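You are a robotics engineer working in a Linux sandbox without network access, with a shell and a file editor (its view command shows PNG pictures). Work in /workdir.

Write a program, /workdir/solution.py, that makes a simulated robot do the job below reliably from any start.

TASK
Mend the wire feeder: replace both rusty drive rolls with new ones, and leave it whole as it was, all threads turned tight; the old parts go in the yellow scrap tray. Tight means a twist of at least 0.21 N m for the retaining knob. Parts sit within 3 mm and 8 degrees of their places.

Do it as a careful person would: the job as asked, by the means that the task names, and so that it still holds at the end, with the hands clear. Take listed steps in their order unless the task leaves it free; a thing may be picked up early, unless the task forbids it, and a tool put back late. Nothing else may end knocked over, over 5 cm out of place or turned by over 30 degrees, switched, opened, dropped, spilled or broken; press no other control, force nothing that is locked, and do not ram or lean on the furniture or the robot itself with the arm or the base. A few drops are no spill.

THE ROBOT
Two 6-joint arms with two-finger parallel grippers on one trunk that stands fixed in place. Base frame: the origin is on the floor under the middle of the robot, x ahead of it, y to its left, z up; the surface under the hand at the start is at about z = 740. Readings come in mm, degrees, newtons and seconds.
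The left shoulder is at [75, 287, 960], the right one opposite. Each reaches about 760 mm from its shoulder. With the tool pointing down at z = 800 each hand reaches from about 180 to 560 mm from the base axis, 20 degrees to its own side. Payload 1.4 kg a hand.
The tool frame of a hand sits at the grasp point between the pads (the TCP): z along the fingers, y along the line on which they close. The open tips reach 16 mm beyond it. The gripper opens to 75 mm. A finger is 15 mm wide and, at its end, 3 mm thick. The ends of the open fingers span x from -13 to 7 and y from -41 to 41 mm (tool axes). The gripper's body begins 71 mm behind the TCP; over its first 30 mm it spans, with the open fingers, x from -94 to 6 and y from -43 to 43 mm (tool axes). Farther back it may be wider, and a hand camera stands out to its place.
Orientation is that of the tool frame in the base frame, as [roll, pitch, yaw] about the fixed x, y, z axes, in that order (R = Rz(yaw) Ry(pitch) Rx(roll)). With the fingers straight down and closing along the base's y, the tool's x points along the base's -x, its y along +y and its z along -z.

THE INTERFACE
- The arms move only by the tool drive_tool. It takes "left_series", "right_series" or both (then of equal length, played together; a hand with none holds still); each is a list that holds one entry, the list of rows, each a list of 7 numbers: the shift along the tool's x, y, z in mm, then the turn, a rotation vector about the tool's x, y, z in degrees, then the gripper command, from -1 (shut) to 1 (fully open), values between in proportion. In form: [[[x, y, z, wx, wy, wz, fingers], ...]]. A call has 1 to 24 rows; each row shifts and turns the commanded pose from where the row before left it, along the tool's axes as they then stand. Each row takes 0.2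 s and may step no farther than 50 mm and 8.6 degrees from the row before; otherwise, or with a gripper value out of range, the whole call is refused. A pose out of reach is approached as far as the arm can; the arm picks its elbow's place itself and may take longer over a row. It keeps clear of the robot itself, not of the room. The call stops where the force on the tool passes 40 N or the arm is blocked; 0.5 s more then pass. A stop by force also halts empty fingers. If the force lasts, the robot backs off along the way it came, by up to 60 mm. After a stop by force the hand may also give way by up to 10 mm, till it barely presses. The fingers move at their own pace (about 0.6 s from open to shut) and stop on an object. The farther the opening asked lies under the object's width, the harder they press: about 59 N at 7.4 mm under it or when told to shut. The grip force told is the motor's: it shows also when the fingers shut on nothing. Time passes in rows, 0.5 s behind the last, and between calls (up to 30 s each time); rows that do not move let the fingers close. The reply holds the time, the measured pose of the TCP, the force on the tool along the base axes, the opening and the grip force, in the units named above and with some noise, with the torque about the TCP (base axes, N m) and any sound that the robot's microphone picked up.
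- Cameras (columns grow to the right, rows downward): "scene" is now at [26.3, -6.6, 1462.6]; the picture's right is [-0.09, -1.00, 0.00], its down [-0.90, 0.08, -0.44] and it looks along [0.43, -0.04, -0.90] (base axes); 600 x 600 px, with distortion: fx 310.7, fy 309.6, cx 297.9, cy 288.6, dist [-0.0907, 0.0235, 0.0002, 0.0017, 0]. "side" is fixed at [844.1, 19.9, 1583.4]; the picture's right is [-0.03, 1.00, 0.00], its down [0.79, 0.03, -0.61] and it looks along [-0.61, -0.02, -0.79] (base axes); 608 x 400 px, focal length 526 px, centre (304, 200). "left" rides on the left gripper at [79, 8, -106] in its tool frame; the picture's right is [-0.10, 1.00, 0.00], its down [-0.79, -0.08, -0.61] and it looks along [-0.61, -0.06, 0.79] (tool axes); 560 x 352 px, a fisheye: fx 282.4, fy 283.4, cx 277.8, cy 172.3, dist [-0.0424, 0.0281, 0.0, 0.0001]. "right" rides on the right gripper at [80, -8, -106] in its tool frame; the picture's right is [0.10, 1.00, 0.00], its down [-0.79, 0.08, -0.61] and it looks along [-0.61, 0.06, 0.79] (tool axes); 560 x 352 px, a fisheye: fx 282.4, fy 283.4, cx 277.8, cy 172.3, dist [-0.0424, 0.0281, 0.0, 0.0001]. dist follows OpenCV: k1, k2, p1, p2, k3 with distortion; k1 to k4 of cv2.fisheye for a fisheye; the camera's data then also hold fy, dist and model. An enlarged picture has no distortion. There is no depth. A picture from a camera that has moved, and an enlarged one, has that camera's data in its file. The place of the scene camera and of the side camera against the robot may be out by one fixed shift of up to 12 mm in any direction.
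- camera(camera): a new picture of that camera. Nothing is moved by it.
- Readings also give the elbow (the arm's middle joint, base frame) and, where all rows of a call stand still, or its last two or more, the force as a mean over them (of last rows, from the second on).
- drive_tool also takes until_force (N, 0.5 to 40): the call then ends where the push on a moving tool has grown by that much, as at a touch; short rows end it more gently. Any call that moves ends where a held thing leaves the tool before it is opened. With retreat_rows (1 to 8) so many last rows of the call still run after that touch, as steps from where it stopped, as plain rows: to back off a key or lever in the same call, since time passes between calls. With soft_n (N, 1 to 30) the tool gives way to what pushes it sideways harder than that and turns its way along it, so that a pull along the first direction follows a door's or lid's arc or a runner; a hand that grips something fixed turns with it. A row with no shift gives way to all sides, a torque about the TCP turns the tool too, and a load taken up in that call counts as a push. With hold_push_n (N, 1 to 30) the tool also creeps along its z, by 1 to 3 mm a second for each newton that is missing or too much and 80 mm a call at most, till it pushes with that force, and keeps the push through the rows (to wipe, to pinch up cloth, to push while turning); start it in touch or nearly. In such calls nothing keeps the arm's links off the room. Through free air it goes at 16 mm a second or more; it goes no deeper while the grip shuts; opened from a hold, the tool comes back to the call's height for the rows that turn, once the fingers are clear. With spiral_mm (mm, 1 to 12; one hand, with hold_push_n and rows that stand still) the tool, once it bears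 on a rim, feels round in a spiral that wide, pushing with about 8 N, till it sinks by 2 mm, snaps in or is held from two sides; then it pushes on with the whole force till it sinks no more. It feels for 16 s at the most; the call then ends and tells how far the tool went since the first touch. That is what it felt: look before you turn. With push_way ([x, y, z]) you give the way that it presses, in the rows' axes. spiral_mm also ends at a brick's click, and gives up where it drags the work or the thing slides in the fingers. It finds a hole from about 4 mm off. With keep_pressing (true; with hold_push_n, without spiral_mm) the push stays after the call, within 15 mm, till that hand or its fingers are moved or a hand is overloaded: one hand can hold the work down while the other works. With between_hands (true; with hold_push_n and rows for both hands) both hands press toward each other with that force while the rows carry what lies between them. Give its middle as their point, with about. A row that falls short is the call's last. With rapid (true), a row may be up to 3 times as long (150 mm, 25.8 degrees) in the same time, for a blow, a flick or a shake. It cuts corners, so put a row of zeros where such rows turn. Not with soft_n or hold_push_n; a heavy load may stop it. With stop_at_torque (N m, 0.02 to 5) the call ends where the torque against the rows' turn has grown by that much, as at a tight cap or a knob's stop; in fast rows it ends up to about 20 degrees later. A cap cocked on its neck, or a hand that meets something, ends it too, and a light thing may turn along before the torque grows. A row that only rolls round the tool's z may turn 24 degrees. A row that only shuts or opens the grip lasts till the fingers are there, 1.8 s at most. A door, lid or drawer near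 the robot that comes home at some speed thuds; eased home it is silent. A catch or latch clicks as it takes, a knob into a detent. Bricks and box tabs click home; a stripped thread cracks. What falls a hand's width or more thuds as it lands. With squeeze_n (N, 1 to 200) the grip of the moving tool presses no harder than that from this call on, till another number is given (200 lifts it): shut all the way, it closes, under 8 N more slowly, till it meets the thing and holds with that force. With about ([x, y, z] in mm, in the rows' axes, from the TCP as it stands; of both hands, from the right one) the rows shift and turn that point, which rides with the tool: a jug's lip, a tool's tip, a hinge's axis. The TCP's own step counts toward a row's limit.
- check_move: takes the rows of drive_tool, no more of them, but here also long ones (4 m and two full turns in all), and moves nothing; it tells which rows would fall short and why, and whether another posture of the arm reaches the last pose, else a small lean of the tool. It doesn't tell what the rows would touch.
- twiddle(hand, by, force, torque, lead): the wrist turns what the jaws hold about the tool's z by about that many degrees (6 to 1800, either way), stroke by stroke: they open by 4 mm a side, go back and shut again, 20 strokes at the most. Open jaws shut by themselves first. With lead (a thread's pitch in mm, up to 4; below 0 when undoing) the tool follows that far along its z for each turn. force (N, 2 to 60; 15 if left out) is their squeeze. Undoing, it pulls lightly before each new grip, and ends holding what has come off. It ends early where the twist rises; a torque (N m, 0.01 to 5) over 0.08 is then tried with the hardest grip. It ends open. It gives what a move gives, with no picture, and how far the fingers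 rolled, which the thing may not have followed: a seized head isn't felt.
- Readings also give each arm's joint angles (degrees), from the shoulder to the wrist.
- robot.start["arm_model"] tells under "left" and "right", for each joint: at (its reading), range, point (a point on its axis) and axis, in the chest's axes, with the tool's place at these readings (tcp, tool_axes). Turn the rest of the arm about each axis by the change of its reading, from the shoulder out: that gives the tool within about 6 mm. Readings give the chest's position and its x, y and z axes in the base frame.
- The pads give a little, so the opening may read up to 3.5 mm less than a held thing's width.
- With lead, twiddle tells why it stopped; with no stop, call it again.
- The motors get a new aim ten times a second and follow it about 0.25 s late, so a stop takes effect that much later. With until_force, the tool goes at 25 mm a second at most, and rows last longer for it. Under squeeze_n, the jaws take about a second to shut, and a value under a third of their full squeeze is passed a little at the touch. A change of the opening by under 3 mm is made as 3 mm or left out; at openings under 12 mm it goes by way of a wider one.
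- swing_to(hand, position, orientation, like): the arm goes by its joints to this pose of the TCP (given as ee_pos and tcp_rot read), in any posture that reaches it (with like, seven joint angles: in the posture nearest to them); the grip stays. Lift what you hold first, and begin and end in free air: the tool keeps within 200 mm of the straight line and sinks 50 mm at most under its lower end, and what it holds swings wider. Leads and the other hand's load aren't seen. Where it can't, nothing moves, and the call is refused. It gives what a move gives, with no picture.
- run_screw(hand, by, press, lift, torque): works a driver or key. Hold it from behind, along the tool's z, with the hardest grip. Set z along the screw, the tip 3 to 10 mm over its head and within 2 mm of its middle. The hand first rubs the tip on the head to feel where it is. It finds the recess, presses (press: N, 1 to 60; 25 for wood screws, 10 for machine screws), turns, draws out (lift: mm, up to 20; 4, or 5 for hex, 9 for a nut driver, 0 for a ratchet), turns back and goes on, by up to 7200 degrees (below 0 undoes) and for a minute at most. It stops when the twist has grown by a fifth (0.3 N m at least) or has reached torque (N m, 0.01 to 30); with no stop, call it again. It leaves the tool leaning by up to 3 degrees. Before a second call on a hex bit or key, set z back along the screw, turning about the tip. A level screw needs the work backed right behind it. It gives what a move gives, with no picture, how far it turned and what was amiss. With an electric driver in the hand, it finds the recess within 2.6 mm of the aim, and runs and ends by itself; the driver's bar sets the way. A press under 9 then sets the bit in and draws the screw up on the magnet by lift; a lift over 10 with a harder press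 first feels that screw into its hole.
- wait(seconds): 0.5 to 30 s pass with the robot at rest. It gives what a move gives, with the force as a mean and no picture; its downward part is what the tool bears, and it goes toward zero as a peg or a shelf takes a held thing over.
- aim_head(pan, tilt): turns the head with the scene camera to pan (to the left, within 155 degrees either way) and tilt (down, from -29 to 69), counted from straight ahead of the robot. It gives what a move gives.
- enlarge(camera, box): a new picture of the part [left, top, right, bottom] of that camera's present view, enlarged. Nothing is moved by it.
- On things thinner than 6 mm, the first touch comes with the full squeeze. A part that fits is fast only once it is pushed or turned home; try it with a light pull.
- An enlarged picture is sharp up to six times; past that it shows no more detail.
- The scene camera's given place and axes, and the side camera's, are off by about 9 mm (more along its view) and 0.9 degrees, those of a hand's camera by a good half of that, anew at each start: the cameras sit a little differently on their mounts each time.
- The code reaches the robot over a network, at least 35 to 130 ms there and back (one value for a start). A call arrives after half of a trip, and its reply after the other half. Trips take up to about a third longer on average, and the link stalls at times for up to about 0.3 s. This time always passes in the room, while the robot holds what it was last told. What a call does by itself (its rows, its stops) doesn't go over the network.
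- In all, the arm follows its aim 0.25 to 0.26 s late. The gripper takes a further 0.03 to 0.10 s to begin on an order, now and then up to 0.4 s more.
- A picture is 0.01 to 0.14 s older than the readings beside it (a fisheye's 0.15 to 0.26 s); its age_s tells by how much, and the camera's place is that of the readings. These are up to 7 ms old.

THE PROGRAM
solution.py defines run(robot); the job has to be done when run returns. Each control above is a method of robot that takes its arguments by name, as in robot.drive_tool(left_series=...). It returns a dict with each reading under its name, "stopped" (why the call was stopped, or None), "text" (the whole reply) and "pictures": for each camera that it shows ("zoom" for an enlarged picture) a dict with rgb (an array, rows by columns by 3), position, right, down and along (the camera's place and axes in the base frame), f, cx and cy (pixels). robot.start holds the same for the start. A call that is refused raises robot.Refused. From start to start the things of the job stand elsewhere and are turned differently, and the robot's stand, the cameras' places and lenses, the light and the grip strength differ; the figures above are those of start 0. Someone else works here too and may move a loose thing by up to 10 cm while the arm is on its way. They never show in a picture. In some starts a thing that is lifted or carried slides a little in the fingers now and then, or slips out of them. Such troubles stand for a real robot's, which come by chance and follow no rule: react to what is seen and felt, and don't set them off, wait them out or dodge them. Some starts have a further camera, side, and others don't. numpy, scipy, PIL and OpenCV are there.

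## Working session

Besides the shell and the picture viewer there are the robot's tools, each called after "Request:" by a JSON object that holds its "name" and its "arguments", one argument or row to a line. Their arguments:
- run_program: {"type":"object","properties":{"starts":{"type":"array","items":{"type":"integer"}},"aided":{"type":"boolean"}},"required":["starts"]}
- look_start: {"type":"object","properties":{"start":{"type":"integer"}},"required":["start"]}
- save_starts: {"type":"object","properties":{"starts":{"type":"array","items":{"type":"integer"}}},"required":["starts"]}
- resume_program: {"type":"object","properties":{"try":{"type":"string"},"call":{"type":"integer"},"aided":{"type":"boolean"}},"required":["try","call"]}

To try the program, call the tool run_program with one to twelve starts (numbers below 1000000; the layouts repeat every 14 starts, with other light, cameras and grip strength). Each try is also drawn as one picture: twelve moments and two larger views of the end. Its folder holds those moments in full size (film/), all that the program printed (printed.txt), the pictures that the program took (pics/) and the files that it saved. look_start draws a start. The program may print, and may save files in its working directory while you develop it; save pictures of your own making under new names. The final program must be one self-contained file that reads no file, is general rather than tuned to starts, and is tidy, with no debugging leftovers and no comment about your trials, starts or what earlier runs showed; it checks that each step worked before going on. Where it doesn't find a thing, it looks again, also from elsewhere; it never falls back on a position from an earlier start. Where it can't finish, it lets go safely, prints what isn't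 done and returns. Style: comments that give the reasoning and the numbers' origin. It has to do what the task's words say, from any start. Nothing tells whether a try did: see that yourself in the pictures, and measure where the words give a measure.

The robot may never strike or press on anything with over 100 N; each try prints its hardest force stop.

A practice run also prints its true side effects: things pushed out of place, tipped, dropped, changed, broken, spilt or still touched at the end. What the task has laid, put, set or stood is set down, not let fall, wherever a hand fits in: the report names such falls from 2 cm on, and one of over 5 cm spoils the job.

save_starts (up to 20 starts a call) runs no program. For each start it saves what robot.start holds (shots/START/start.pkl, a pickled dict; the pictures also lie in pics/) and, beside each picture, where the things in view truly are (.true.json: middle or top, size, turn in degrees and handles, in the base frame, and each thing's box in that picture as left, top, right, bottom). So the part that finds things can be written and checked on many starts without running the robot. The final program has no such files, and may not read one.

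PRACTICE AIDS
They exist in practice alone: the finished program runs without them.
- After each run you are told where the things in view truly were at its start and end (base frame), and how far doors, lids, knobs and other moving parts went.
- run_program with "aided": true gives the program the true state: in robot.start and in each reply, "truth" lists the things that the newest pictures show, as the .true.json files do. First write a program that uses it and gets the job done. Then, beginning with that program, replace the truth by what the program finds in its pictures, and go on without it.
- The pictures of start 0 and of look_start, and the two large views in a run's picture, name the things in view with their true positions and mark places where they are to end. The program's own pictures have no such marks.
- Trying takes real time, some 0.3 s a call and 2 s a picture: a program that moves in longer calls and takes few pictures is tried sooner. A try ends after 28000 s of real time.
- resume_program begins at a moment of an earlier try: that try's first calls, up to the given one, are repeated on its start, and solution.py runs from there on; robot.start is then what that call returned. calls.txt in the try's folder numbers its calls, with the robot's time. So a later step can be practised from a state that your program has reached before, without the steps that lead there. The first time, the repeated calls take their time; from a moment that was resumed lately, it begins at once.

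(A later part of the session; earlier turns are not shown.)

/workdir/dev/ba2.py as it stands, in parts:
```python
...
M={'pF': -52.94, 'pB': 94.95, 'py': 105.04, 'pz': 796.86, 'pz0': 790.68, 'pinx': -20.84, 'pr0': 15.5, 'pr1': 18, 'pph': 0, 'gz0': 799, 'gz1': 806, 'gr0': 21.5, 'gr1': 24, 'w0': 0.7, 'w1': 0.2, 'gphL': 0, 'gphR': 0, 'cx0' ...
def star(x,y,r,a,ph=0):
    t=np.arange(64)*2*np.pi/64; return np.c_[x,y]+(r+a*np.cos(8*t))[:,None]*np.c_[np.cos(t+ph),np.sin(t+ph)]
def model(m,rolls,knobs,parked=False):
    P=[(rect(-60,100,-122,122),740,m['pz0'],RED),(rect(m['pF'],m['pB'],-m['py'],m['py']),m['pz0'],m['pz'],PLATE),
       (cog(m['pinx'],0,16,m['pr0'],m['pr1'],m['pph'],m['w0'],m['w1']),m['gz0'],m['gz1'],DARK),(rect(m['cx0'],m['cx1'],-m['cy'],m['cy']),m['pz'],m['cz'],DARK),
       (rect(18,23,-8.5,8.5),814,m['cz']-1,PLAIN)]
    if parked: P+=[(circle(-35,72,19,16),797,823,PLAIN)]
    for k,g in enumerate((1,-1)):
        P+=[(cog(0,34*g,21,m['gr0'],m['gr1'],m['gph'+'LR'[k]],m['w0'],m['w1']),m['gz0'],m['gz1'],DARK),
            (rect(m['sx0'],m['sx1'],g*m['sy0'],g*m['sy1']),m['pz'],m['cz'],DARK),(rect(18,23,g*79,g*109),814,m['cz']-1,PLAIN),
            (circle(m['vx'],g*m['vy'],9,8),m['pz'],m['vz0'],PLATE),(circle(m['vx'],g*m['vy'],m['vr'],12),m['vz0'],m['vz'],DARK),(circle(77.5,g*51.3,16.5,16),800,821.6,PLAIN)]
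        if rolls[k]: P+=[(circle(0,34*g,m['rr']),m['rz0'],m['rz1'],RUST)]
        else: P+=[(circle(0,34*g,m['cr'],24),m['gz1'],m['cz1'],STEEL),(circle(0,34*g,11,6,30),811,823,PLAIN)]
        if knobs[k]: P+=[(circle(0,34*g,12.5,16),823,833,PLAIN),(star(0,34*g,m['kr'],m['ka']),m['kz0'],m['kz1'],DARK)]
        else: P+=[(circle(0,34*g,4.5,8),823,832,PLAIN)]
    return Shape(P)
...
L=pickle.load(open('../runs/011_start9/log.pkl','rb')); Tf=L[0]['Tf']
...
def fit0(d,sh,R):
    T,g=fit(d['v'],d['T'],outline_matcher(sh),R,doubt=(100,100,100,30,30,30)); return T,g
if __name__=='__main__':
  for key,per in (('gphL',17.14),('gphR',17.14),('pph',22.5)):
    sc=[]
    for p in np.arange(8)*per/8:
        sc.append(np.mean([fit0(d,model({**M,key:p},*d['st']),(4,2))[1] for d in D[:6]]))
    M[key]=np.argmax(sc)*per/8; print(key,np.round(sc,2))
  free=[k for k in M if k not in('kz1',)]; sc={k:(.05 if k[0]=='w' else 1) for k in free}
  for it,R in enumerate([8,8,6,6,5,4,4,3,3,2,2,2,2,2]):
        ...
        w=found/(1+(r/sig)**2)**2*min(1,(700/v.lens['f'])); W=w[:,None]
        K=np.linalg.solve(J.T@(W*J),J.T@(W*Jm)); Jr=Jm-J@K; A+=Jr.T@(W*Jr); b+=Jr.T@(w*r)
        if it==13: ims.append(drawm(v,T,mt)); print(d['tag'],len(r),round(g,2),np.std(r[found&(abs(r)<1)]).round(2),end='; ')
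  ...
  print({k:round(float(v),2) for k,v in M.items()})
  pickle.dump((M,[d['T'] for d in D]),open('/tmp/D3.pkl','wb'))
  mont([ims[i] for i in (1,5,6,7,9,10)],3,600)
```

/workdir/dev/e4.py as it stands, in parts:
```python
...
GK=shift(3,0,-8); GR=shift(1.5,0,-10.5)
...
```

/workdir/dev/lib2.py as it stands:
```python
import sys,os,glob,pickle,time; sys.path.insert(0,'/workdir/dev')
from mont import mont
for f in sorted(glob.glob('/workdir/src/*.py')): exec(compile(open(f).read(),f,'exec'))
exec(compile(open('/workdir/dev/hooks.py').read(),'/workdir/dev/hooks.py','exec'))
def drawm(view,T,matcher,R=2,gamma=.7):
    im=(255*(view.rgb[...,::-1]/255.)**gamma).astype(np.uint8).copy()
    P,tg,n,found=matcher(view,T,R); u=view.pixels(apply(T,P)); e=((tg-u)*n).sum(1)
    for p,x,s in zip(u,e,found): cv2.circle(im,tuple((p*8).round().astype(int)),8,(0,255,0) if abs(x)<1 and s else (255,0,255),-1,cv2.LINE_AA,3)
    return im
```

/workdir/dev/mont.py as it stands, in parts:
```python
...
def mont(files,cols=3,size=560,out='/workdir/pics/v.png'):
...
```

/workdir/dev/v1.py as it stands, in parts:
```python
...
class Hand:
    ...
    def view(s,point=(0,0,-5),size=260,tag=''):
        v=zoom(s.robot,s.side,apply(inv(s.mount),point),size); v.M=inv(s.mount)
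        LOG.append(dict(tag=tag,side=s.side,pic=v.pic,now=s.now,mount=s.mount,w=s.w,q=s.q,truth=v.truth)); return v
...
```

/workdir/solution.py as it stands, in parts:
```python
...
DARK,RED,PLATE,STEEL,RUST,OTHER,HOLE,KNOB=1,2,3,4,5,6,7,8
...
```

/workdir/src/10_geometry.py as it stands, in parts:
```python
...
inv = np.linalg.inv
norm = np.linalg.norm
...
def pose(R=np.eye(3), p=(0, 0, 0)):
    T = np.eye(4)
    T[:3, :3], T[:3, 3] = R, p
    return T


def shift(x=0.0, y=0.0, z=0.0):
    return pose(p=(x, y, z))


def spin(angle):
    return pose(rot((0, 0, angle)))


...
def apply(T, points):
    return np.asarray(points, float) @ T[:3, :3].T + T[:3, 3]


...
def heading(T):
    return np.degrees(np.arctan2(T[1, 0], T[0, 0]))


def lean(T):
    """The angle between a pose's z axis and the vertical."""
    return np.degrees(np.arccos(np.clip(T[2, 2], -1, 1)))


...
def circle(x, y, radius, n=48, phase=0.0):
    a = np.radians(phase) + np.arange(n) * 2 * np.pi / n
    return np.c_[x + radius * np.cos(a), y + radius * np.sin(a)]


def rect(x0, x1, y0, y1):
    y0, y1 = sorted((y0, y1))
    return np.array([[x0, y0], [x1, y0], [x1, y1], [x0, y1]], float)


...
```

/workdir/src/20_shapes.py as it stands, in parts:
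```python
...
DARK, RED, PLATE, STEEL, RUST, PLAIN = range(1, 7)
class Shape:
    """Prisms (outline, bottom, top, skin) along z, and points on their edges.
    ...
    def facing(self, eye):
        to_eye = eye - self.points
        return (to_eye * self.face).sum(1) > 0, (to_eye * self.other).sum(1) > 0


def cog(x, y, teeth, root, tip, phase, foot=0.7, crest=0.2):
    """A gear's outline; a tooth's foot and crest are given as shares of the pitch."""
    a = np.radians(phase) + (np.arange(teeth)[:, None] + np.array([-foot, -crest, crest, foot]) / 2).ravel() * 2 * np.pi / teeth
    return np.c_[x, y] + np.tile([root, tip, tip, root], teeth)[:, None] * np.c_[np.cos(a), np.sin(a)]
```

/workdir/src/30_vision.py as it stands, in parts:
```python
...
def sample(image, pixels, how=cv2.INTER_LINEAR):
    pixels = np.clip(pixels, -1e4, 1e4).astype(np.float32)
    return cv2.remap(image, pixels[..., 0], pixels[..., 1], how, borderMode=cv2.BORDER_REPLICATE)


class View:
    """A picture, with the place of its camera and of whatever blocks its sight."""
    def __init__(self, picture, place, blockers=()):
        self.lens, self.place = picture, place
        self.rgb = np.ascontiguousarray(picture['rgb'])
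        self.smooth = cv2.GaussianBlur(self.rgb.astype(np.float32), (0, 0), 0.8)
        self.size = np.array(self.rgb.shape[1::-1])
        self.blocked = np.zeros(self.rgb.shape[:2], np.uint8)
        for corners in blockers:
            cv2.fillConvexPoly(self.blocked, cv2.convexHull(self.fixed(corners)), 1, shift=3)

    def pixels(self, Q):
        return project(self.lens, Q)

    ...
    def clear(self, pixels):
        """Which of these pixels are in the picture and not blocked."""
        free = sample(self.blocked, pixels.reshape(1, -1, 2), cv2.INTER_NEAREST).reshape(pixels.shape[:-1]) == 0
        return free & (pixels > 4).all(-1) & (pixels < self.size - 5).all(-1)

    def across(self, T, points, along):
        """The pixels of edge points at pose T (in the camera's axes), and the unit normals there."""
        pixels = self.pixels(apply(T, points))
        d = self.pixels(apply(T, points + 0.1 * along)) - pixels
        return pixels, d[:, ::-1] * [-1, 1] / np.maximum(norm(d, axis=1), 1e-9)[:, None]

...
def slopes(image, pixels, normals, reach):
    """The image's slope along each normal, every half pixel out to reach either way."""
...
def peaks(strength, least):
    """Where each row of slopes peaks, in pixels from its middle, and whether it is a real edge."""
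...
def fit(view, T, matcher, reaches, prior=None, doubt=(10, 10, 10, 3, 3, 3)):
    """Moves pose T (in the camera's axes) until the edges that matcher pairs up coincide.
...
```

View /workdir/pics/v.png

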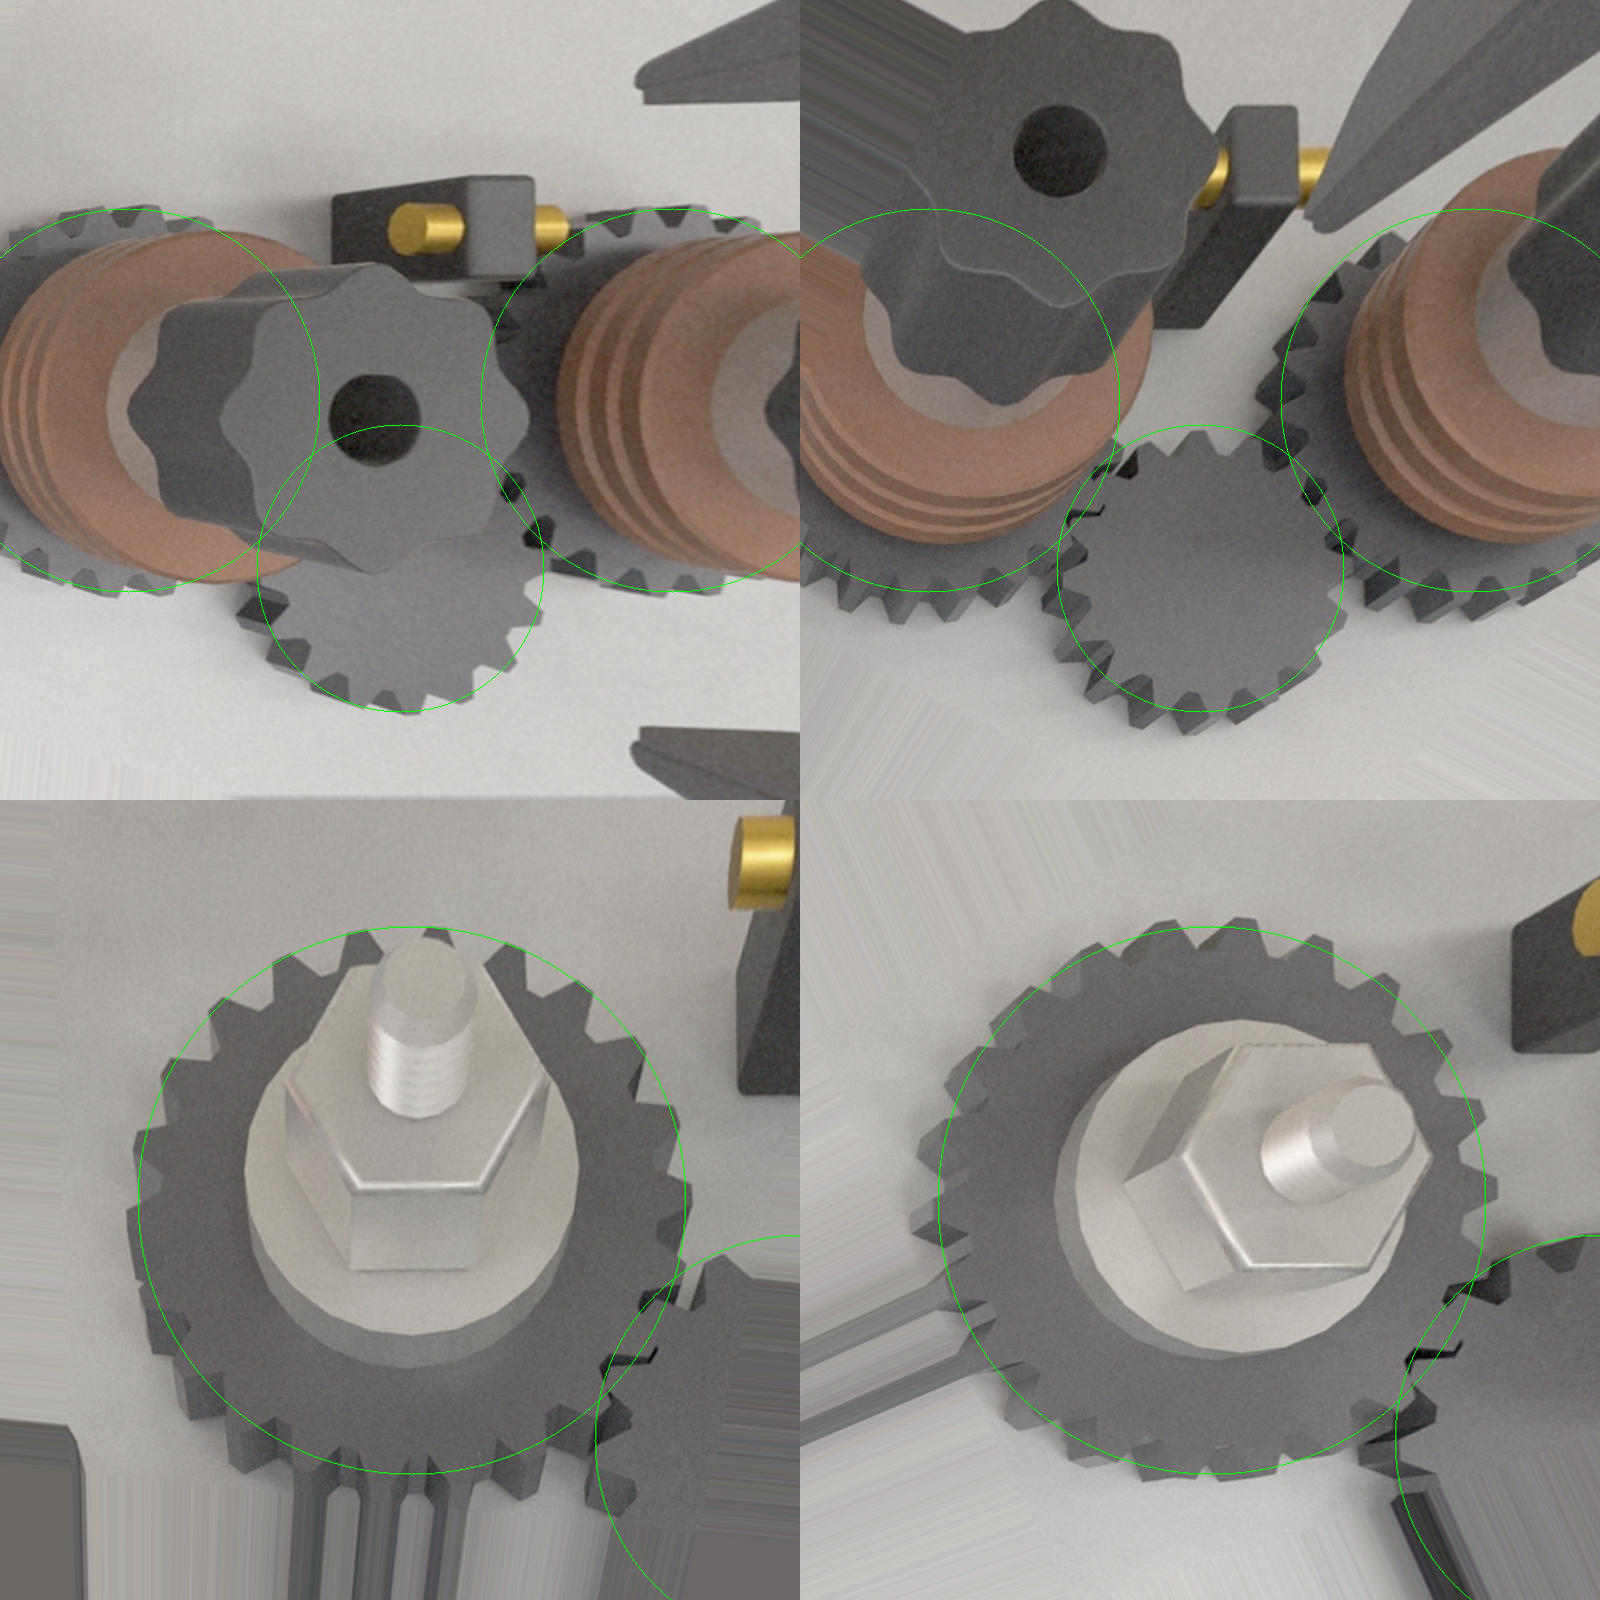

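```bash
cd /workdir/dev; sed -i 's/K=np.linalg.solve(J.T@(W\*J),/K=np.linalg.solve(J.T@(W*J)+1e-6*np.eye(6),/' ba2.py; time python3 ba2.py
```

```text
gphL [0.62 0.62 0.63 0.62 0.63 0.62 0.62 0.63]
gphR [0.63 0.63 0.63 0.63 0.63 0.62 0.62 0.63]
pph [0.63 0.65 0.63 0.61 0.6  0.6  0.6  0.62]
0 0.651 1.88
1 0.712 1.91
2 0.733 1.87
3 0.758 0.57
4 0.773 0.47
5 0.771 0.49
6 0.76 0.65
7 0.762 0.71
8 0.766 0.32
9 0.766 0.16
10 0.767 0.07
11 0.768 0.04
12 0.675 0.24
0 484 0.85 0.33; 1 414 0.85 0.32; 2close 192 0.73 0.41; 3 445 0.8 0.33; 4close 211 0.73 0.44; 5 445 0.83 0.31; 6close 205 0.73 0.41; 13stud 425 0.83 0.3; 14studc 97 0.58 0.43; 19bare 390 0.72 0.35; 20shaft 93 0.39 0.34; 21bare 323 0.63 0.35; 22shaft 121 0.23 0.41; 23bare 337 0.74 0.37; 24shaft 82 0.37 0.39; 25bare 319 0.71 0.34; 26shaft 66 0.2 0.51; 27bare 308 0.71 0.38; 28shaft 72 0.31 0.29; opose 551 0.91 0.3; opose 481 0.83 0.32; opose 473 0.84 0.34; opose 431 0.8 0.35; opose 447 0.88 0.28; opose 462 0.93 0.3; opose 439 0.84 0.31; opose 489 0.82 0.3; opose 452 0.78 0.33; opose 403 0.89 0.27; oscene 614 0.94 0.27; oside 630 0.73 0.3; opose 563 0.89 0.29; opose 470 0.88 0.33; opose 472 0.83 0.32; opose 434 0.64 0.36; opose 386 0.85 0.29; opose 370 0.73 0.32; opose 425 0.81 0.36; opose 461 0.79 0.34; opose 458 0.74 0.47; oscene 606 0.94 0.24; oside 641 0.86 0.26; opose 570 0.89 0.27; opose 493 0.89 0.28; opose 492 0.9 0.3; opose 425 0.67 0.27; opose 485 0.78 0.32; opose 469 0.92 0.27; opose 456 0.77 0.36; opose 442 0.79 0.27; opose 436 0.79 0.3; opose 395 0.87 0.27; oscene 613 0.92 0.29; oside 432 0.29 0.48; 13 0.751 0.17
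{'pF': -53.08, 'pB': 94.65, 'py': 104.93, 'pz': 797.19, 'pz0': 797.18, 'pinx': -20.89, 'pr0': 15.15, 'pr1': 17.96, 'pph': 2.82, 'gz0': 799.2, 'gz1': 806.29, 'gr0': 21.59, 'gr1': 24.26, 'w0': 0.74, 'w1': 0.25, 'gphL': 2.86, 'gphR': 19.44, 'cx0': 15.01, 'cx1': 26.24, 'cy': 3.73, 'cz': 821.07, 'sx0': 15.71, 'sx1': 26.2, 'sy0': 83.24, 'sy1': 97.05, 'vx': 49.04, 'vy': 88.03, 'vr': 4.99, 'vz': 812.57, 'vz0': 810.41, 'rr': 19.89, 'rz0': 811.81, 'rz1': 822.85, 'cr': 14.01, 'cz1': 811.56, 'kr': 13.96, 'ka': 0.95, 'kz0': 831.93, 'kz1': 847.0}
real	0m28.092s
user	0m27.448s
sys	0m0.534s
```

View /workdir/pics/v.png

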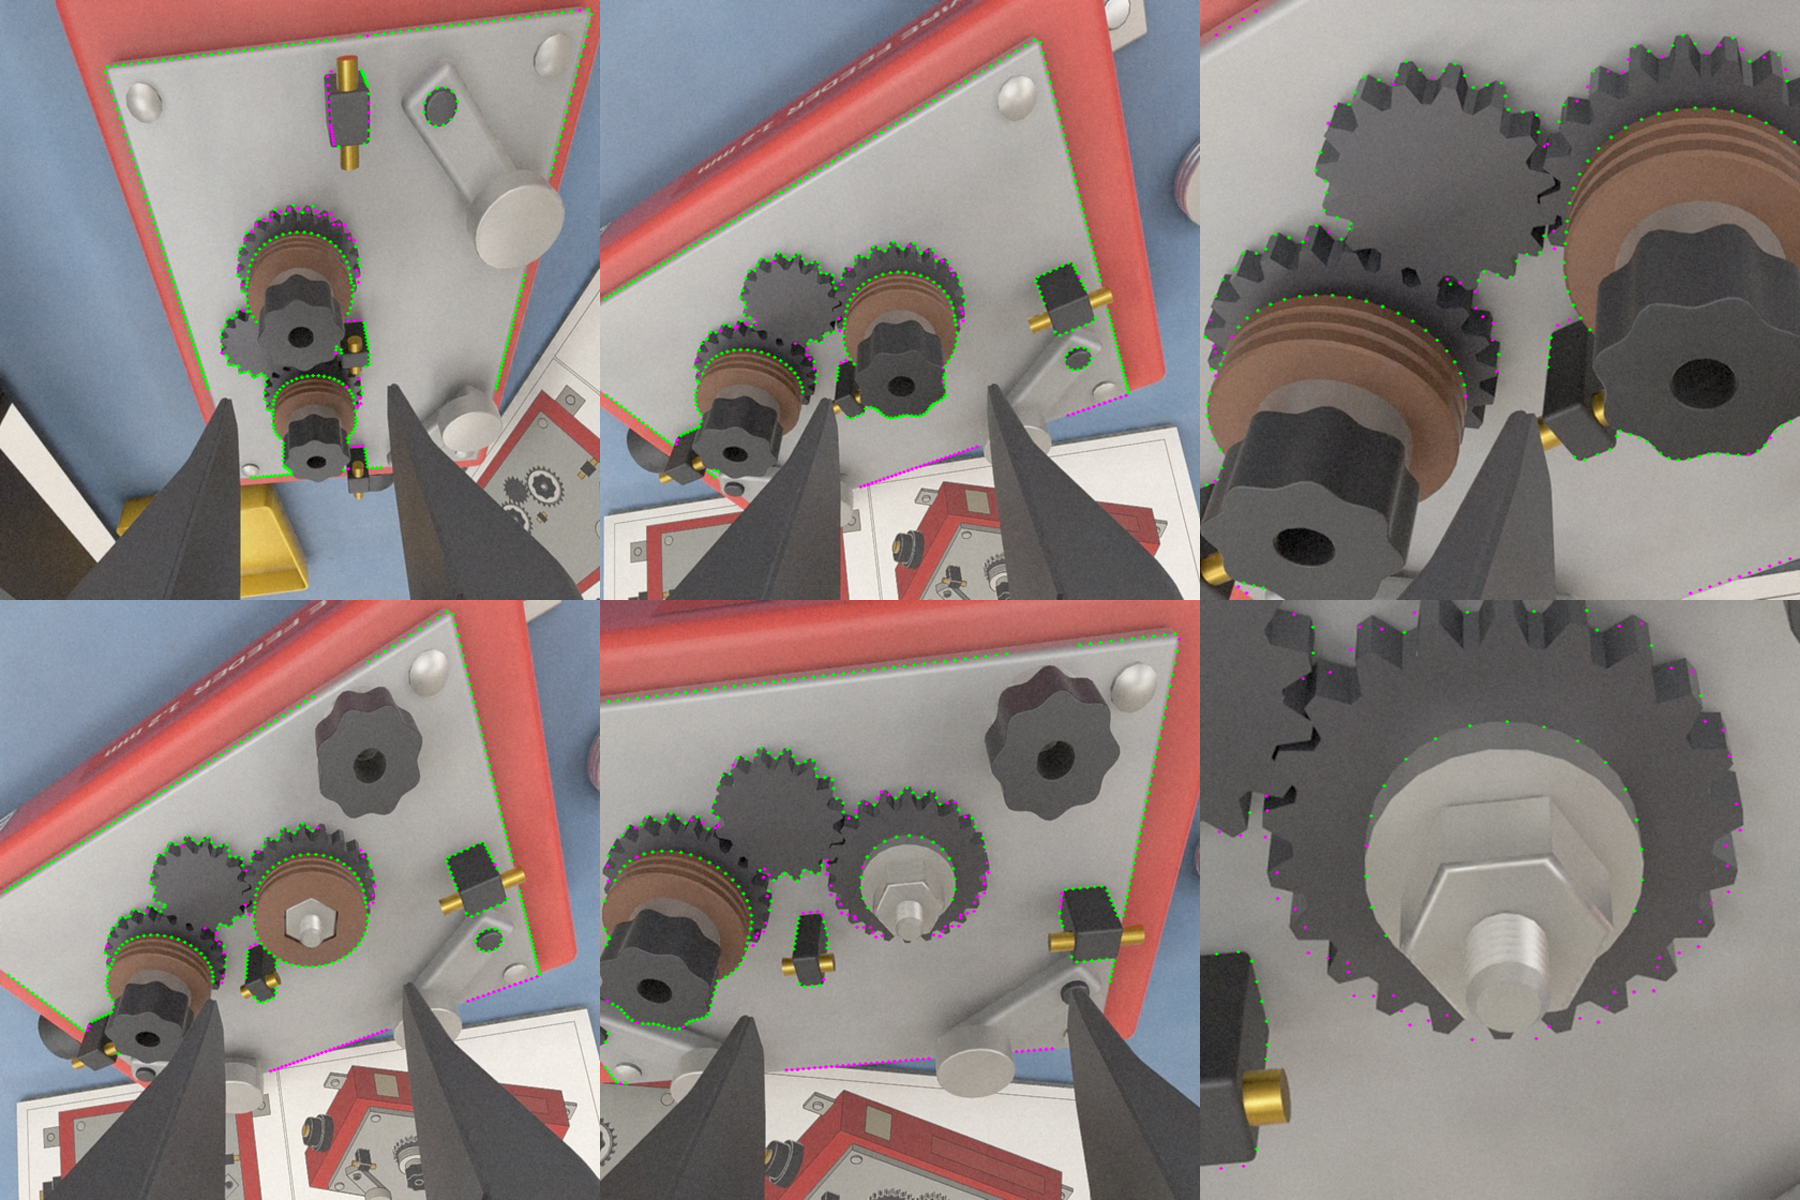

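```bash
cd /workdir/dev; sed -i 's/cog(0,34\*g,21,/cog(0,34*g,NG,/; s/^def star/NG=22\ndef star/' ba2.py; cat > t8.py <<'E'
import ba2
from ba2 import *
M,Ts=pickle.load(open('/tmp/D3.pkl','rb'))
for d,T in zip(D,Ts): d['T']=T
for n in (19,20,21,22,23):
    ba2.NG=n
    print(n,np.round([np.mean([fit0(d,model({**M,'gphL':p},*d['st']),(6,3,2))[1] for d in D if 'shaft' in d['tag']]) for p in np.arange(10)*36/n],2))
def ortho(d,z,x0,x1,y0,y1,k):
    v=d['v']; X,Y=np.meshgrid(np.arange(x1,x0,-1/k),np.arange(y1,y0,-1/k),indexing='ij')
    im=sample(np.ascontiguousarray(v.rgb[...,::-1]),v.pixels(apply(d['T'],np.dstack([X,Y,X*0+z]))))
    for x in range(-100,150,20): cv2.putText(im,str(x),(0,int((x1-x)*k)),0,.4,(0,255,255)); im[int((x1-x)*k),::4]=(0,255,255)
    for y in range(-160,180,20): cv2.putText(im,str(y),(int((y1-y)*k),10),0,.4,(0,255,255)); im[::4,int((y1-y)*k)]=(0,255,255)
    return im
sc=[d for d in D if d['tag']=='oscene']; sd=[d for d in D if d['tag']=='oside']
mont([ortho(sc[0],793,-130,160,-180,180,2.5),ortho(sd[0],793,-130,160,-180,180,2.5)],2,900)
E
python3 t8.py
```

```text
19 [0.32 0.32 0.31 0.32 0.3  0.33 0.3  0.33 0.32 0.31]
20 [0.32 0.3  0.33 0.31 0.32 0.32 0.31 0.32 0.33 0.33]
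21 [0.29 0.31 0.32 0.31 0.3  0.31 0.31 0.32 0.32 0.27]
22 [0.27 0.29 0.29 0.32 0.38 0.47 0.48 0.36 0.32 0.26]
23 [0.3  0.3  0.32 0.3  0.29 0.3  0.32 0.31 0.3  0.31]
```

View /workdir/pics/v.png

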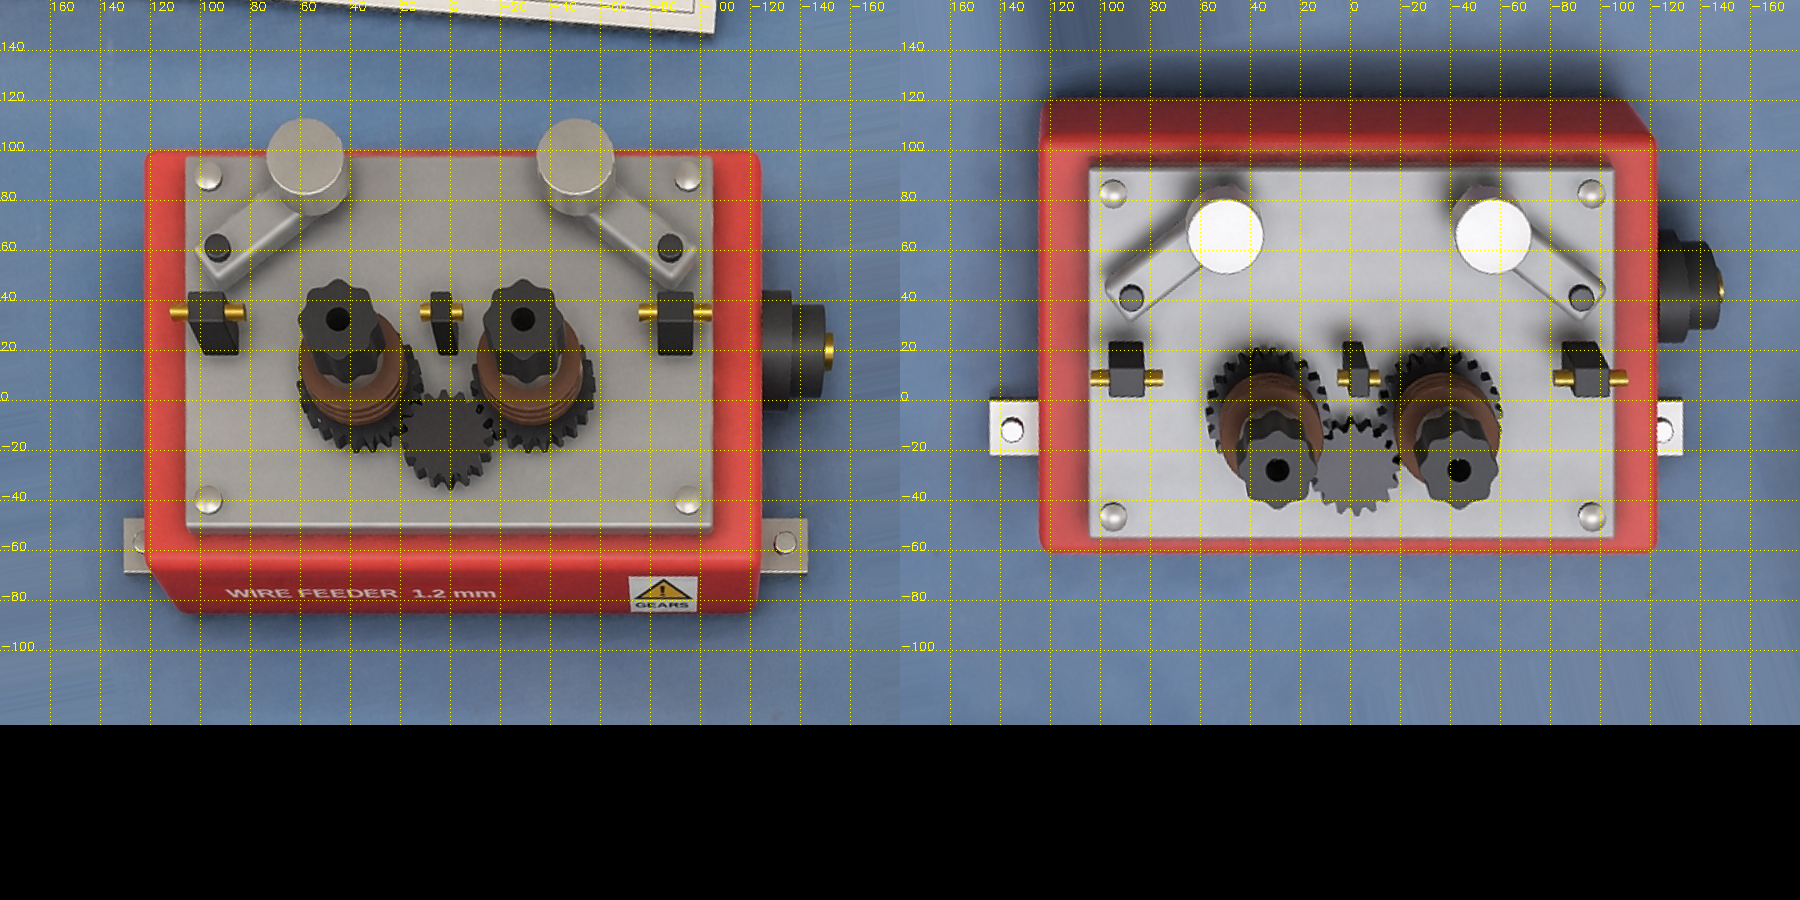

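```bash
cd /workdir/dev; python3 - <<'E'
s=open('ba2.py').read()
s=s.replace("if __name__=='__main__':\n","if __name__=='__main__':\n  M,Ts=pickle.load(open('/tmp/D3.pkl','rb')); M.update(gphL=9.3,gphR=9.3,pz0=796.5,pz=797.5)\n  for d,T in zip(D,Ts): d['T']=T\n  D=[d for d in D if d['tag']!='oside']\n")
s=s.replace("""for key,per in (('gphL',17.14),('gphR',17.14),('pph',22.5)):""","for key,per in ():")
s=s.replace("(rect(-60,100,-122,122),740,m['pz0'],RED)","(rect(-61,102,-122,122),740,792,RED)").replace("'/tmp/D3.pkl','wb'","'/tmp/D4.pkl','wb'")
s=s.replace("if k not in('kz1',)","if k not in('kz1','pz0')").replace("m['pz0'],m['pz'],PLATE","m['pz']-.5,m['pz'],PLATE")
s=s.replace("m['pz'],m['cz'],DARK","m['cz0'],m['cz'],DARK").replace("pz=797.5)","pz=797.5,cz0=798)")
open('ba2.py','w').write(s)
E
time python3 ba2.py
```

```text
0 0.84 0.89
1 0.895 0.09
2 0.901 0.09
3 0.904 0.04
4 0.907 0.06
5 0.91 0.07
6 0.913 0.04
7 0.915 0.04
8 0.915 0.02
9 0.919 0.02
10 0.921 0.02
11 0.919 0.01
12 0.92 0.0
0 477 0.9 0.26; 1 415 0.98 0.32; 2close 197 0.87 0.37; 3 443 0.89 0.28; 4close 210 0.92 0.36; 5 399 0.98 0.28; 6close 203 0.89 0.34; 13stud 378 0.98 0.28; 14studc 99 0.95 0.4; 19bare 354 0.95 0.33; 20shaft 88 0.9 0.42; 21bare 324 0.96 0.27; 22shaft 122 0.83 0.3; 23bare 317 0.93 0.32; 24shaft 86 0.97 0.31; 25bare 272 0.88 0.24; 26shaft 56 0.23 0.2; 27bare 274 0.95 0.39; 28shaft 66 0.94 0.31; opose 543 0.96 0.27; opose 472 0.89 0.31; opose 470 0.9 0.31; opose 401 0.86 0.31; opose 455 0.95 0.23; opose 456 0.97 0.2; opose 435 0.95 0.28; opose 451 0.96 0.3; opose 403 0.95 0.29; opose 392 0.99 0.25; oscene 618 0.98 0.29; opose 557 0.95 0.28; opose 464 0.95 0.3; opose 473 0.89 0.3; opose 385 0.8 0.29; opose 390 0.93 0.26; opose 365 0.96 0.37; opose 429 0.94 0.33; opose 411 0.97 0.3; opose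 422 0.93 0.36; oscene 612 0.99 0.26; opose 564 0.94 0.24; opose 491 0.95 0.23; opose 488 0.97 0.24; opose 393 0.78 0.2; opose 483 0.92 0.24; opose 470 0.97 0.2; opose 447 0.96 0.31; opose 396 0.96 0.18; opose 418 0.9 0.25; opose 372 0.98 0.24; oscene 609 0.98 0.3; 13 0.92 0.01
{'pF': -53.08, 'pB': 94.41, 'py': 104.92, 'pz': 797.32, 'pz0': 796.5, 'pinx': -20.97, 'pr0': 15.12, 'pr1': 17.94, 'pph': 2.82, 'gz0': 799.29, 'gz1': 806.43, 'gr0': 21.56, 'gr1': 24.41, 'w0': 0.72, 'w1': 0.26, 'gphL': 10.23, 'gphR': 10.2, 'cx0': 14.86, 'cx1': 26.18, 'cy': 3.75, 'cz': 821.09, 'sx0': 14.85, 'sx1': 26.2, 'sy0': 83.24, 'sy1': 96.77, 'vx': 48.92, 'vy': 87.99, 'vr': 4.99, 'vz': 812.75, 'vz0': 810.58, 'rr': 19.9, 'rz0': 811.79, 'rz1': 822.81, 'cr': 14.03, 'cz1': 811.4, 'kr': 13.95, 'ka': 0.97, 'kz0': 831.83, 'kz1': 847.0, 'cz0': 798.77}
real	0m25.480s
user	0m25.066s
sys	0m0.407s
```

View /workdir/pics/v.png

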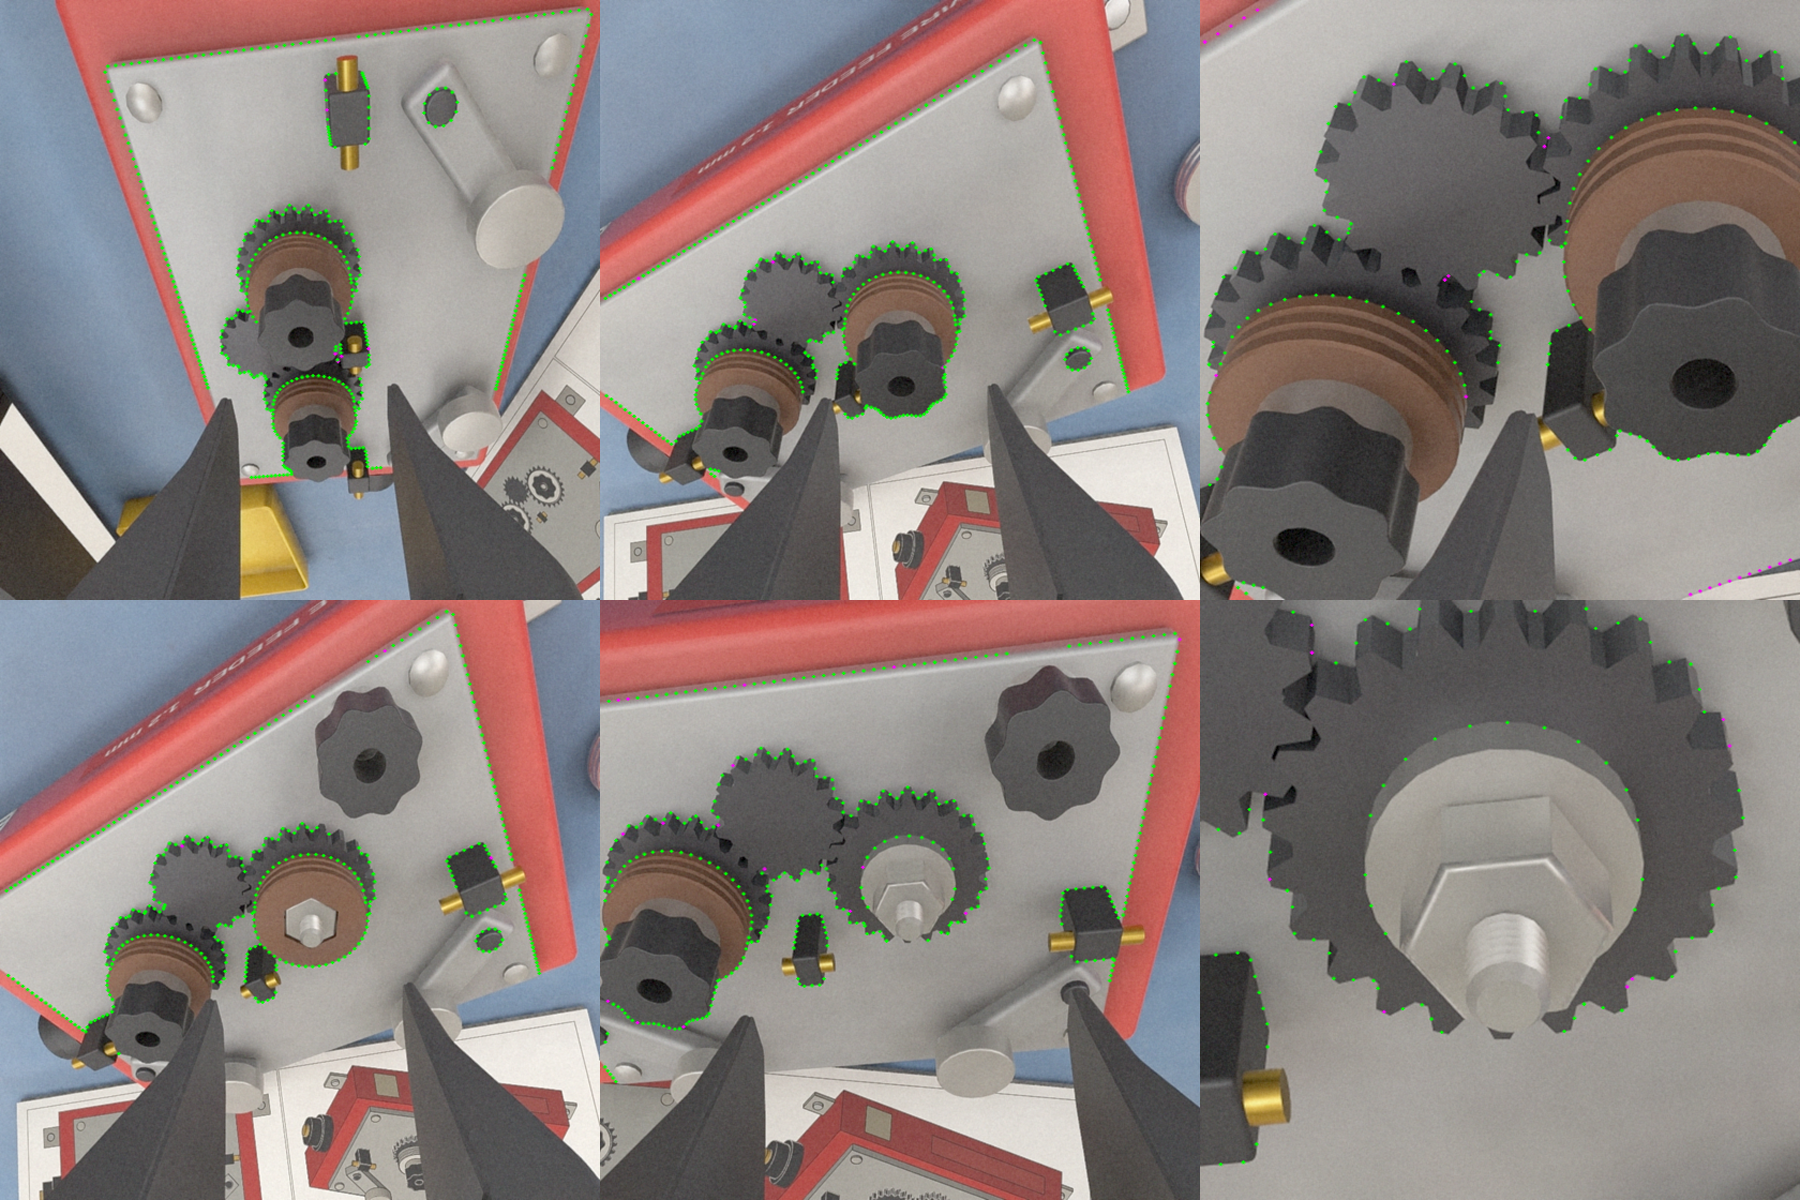

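```bash
cd /workdir; cat >> src/30_vision.py <<'E'
def crease_matcher(shape):
    """Pairs all visible edges of a loose part with steps of any colour: the new
    rolls mirror their surroundings, and anything may lie behind a part."""
    def matcher(view, T, reach):
        k = shape.visible(inv(T)[:3, 3])
        pixels, normals = view.across(T, shape.points[k], shape.along[k])
        use = view.clear(pixels)
        k, pixels, normals = k[use], pixels[use], normals[use]
        if not len(k):
            return pixels, pixels, normals, use[use]
        matcher.k = k
        offset, found = peaks(norm(slopes(view.even, pixels, normals, reach), axis=2), 1.2)
        return shape.points[k], pixels + offset[:, None] * normals, normals, found
    return matcher


E
python3 - <<'E'
s=open('/workdir/src/30_vision.py').read()
s=s.replace("""        self.size = np.array""","""        self.even = 60 * np.log(self.smooth + 25)       # edges on black count as much as those on grey
        self.size = np.array""")
open('/workdir/src/30_vision.py','w').write(s)
s=open('/workdir/src/20_shapes.py').read()
s=s.replace("""        return (to_eye * self.face).sum(1) > 0, (to_eye * self.other).sum(1) > 0
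""","""        return (to_eye * self.face).sum(1) > 0, (to_eye * self.other).sum(1) > 0

    def visible(self, eye):
        \"\"\"The edge points in sight on a part that is about round and has one bore, its last prism.\"\"\"
        one, other = self.facing(eye)
        k = np.flatnonzero(np.where(self.level, one | other, one != other))
        rays = eye - self.points[k]
        probes = self.points[k] + np.array([1, 2, 4, 7, 11, 16])[:, None, None] * rays / norm(rays, axis=1)[:, None]
        radius, z = norm(probes[..., :2], axis=2), probes[..., 2]
        solid = np.any([(z > bottom) & (z < top) & (radius < norm(outline, axis=1).min() - 0.3)
                        for outline, bottom, top, _ in self.prisms[:-1]], axis=0)
        return k[~(solid & (radius > norm(self.prisms[-1][0][0]))).any(0)]
""")
open('/workdir/src/20_shapes.py','w').write(s)
E
cd dev; cat > ba3.py <<'E'
from ba2 import *
M,Ts=pickle.load(open('/tmp/D4.pkl','rb'))
def cam(i): return inv(L[i]['mount'])@inv(L[i]['now'])
def vw(i): return View(L[i]['pic'],None)
def roll(m): return Shape([(circle(0,0,m['r']),m['z0'],6,STEEL),(circle(0,0,m['h'],6,30)[::-1],-6,6,STEEL)],1.5)
def knob(m): return Shape([(star(0,0,m['r'],m['a']),m['z1'],11.7,DARK),(circle(0,0,m['c'],32),m['z0'],m['z1'],STEEL),(circle(0,0,m['h'],24)[::-1],-12,11.7,DARK)],1.5)
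def ba(make,m,items,out,Rs=(16,12,10,8,6,5,4,3,3,2,2,2),fixed=()):
    free=[k for k in m if k not in fixed]; ims=[]
    for it,R in enumerate(Rs):
        sh=make(m); pert=[make({**m,k:m[k]+1e-5}) for k in free]; A=np.eye(len(free))*5; b=np.zeros(len(free)); gs=[]
        for d in items:
            v=d[0]; mt=crease_matcher(sh); T,g=fit(v,d[1],mt,(R,R),doubt=d[2] if len(d)>2 else (5,5,5,1,1,10)); d[1]=T; gs.append(g); sig=max(R/2.5,.7)
            P,tg,n,found=mt(v,T,R); Q=apply(T,P); u=v.pixels(Q); r=((tg-u)*n).sum(1)
            Jm=np.array([((v.pixels(apply(T,p.points[mt.k]))-u)*n).sum(1)/1e-5 if len(p.points)==len(sh.points) else r*0 for p in pert]).T
            G=v.lens['f']/Q[:,2:]*np.c_[n,-(n*Q[:,:2]).sum(1)/Q[:,2]]; J=np.c_[G,np.cross(Q-Q.mean(0),G)*np.pi/180]
            J=J[:,:2] if 0 else J
            w=found/(1+(r/sig)**2)**2; W=w[:,None]
            K=np.linalg.solve(J.T@(W*J)+np.diag([1e-3,1e-3,3,1,1,1]),J.T@(W*Jm)); Jr=Jm-J@K; A+=Jr.T@(W*Jr); b+=Jr.T@(w*r)
            if it==len(Rs)-1: out.append(drawm(v,T,mt))
        if it>2:
            for k,e in zip(free,np.linalg.solve(A,b)): m[k]+=e
    print(np.round(gs,2),{k:round(float(x),2) for k,x in m.items()})
if __name__=='__main__':
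    out=[]
    def seed(i,T0,sh,per):
        v=vw(i); best=max((fit(v,cam(i)@shift(dx,dy,dz)@T0@spin(a),crease_matcher(sh),(12,8,4,2),doubt=(3,3,2,1,1,10)) for a in np.arange(0,per,15) for dx in (-2,0,2) for dy in(-2,0,2) for dz in (0,)),key=lambda x:x[1]); return [v,best[0]]
    m=dict(r=19.3,z0=-5.6,h=11); idx=[16,17,18,30,31,32,33,34,15]
    held=lambda i,G:pose(p=(L[i]['now']@inv(G))[:3,3])
    GR=shift(1.5,0,-10.5); GK=shift(3,0,-8)
    T0=[held(16,GR),held(17,GR),shift(446,382,746),shift(387,270,746),shift(387,270,746)]+[shift(0,0,-2)@held(i,GR) for i in (32,33,34)]+[shift(345,134,817)]
    it=[seed(i,T,roll(m),60) for i,T in zip(idx,T0)]; ba(roll,m,it,out)
    for i,d in zip(idx,it): W=inv(cam(i))@d[1]; print(i,W[:3,3],round(heading(W),1),round(lean(W),1),(L[i]['mount']@d[1])[:3,3])
    m=dict(r=13.95,a=.97,z1=-3.5,c=12.5,z0=-12,h=4.3); idx=[7,9,10,11,12]
    T0=[shift(0,0,-5)@held(i,GK) for i in (7,9,10)]+[shift(308,172,810)]*2
    it=[seed(i,T,knob(m),45) for i,T in zip(idx,T0)]; ba(knob,m,it,out)
    for i,d in zip(idx,it): W=inv(cam(i))@d[1]; print(i,W[:3,3],round(heading(W),1),round(lean(W),1),(L[i]['mount']@d[1])[:3,3])
    mont([out[i] for i in (0,3,5,7,9,12)],3,600)
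E
time python3 ba3.py
```

```text
[0.67 0.66 0.81 0.77 0.77 0.48 0.51 0.53 0.68] {'r': 20.13, 'z0': -5.0, 'h': 11.14}
16 [346.97 133.93 877.28] -0.5 1.6 [-4.57 -0.16 11.91]
17 [450.58 381.13 874.66] 24.1 1.9 [-4.72 -0.17 12.12]
18 [447.97 381.09 744.32] 23.1 1.7 [ 9.35  1.22 64.53]
30 [386.36 269.73 743.29] 21.0 0.4 [11.6   0.85 86.92]
31 [386.16 269.25 743.56] 21.3 0.4 [ 3.31 -1.14 41.87]
32 [385.37 269.44 792.63] 22.2 1.8 [-1.37 -0.47 15.46]
33 [343.47 133.56 874.79] 1.4 1.9 [-1.29 -0.47 15.4 ]
34 [342.68 134.   843.27] 1.0 2.0 [-1.29 -0.49 15.4 ]
15 [346.66 132.67 815.64] 4.3 1.7 [-4.34 -0.14 11.63]
[0.69 0.64 0.56 0.73 0.72] {'r': 14.29, 'a': 1.03, 'z1': -4.15, 'c': 12.79, 'z0': -12.68, 'h': 4.56}
7 [345.75 132.81 869.85] 0.2 2.8 [-2.61 -0.12 14.18]
9 [312.41 171.2  869.31] 0.5 2.9 [-2.54 -0.12 14.1 ]
10 [310.97 171.54 807.78] 0.2 3.4 [-2.57 -0.15 14.08]
11 [309.89 172.63 807.19] 0.4 2.2 [ 7.85 -0.41 48.66]
12 [307.22 172.46 808.77] 0.2 2.4 [57.83 21.91 62.11]
real	0m4.997s
user	0m4.533s
sys	0m0.456s
```

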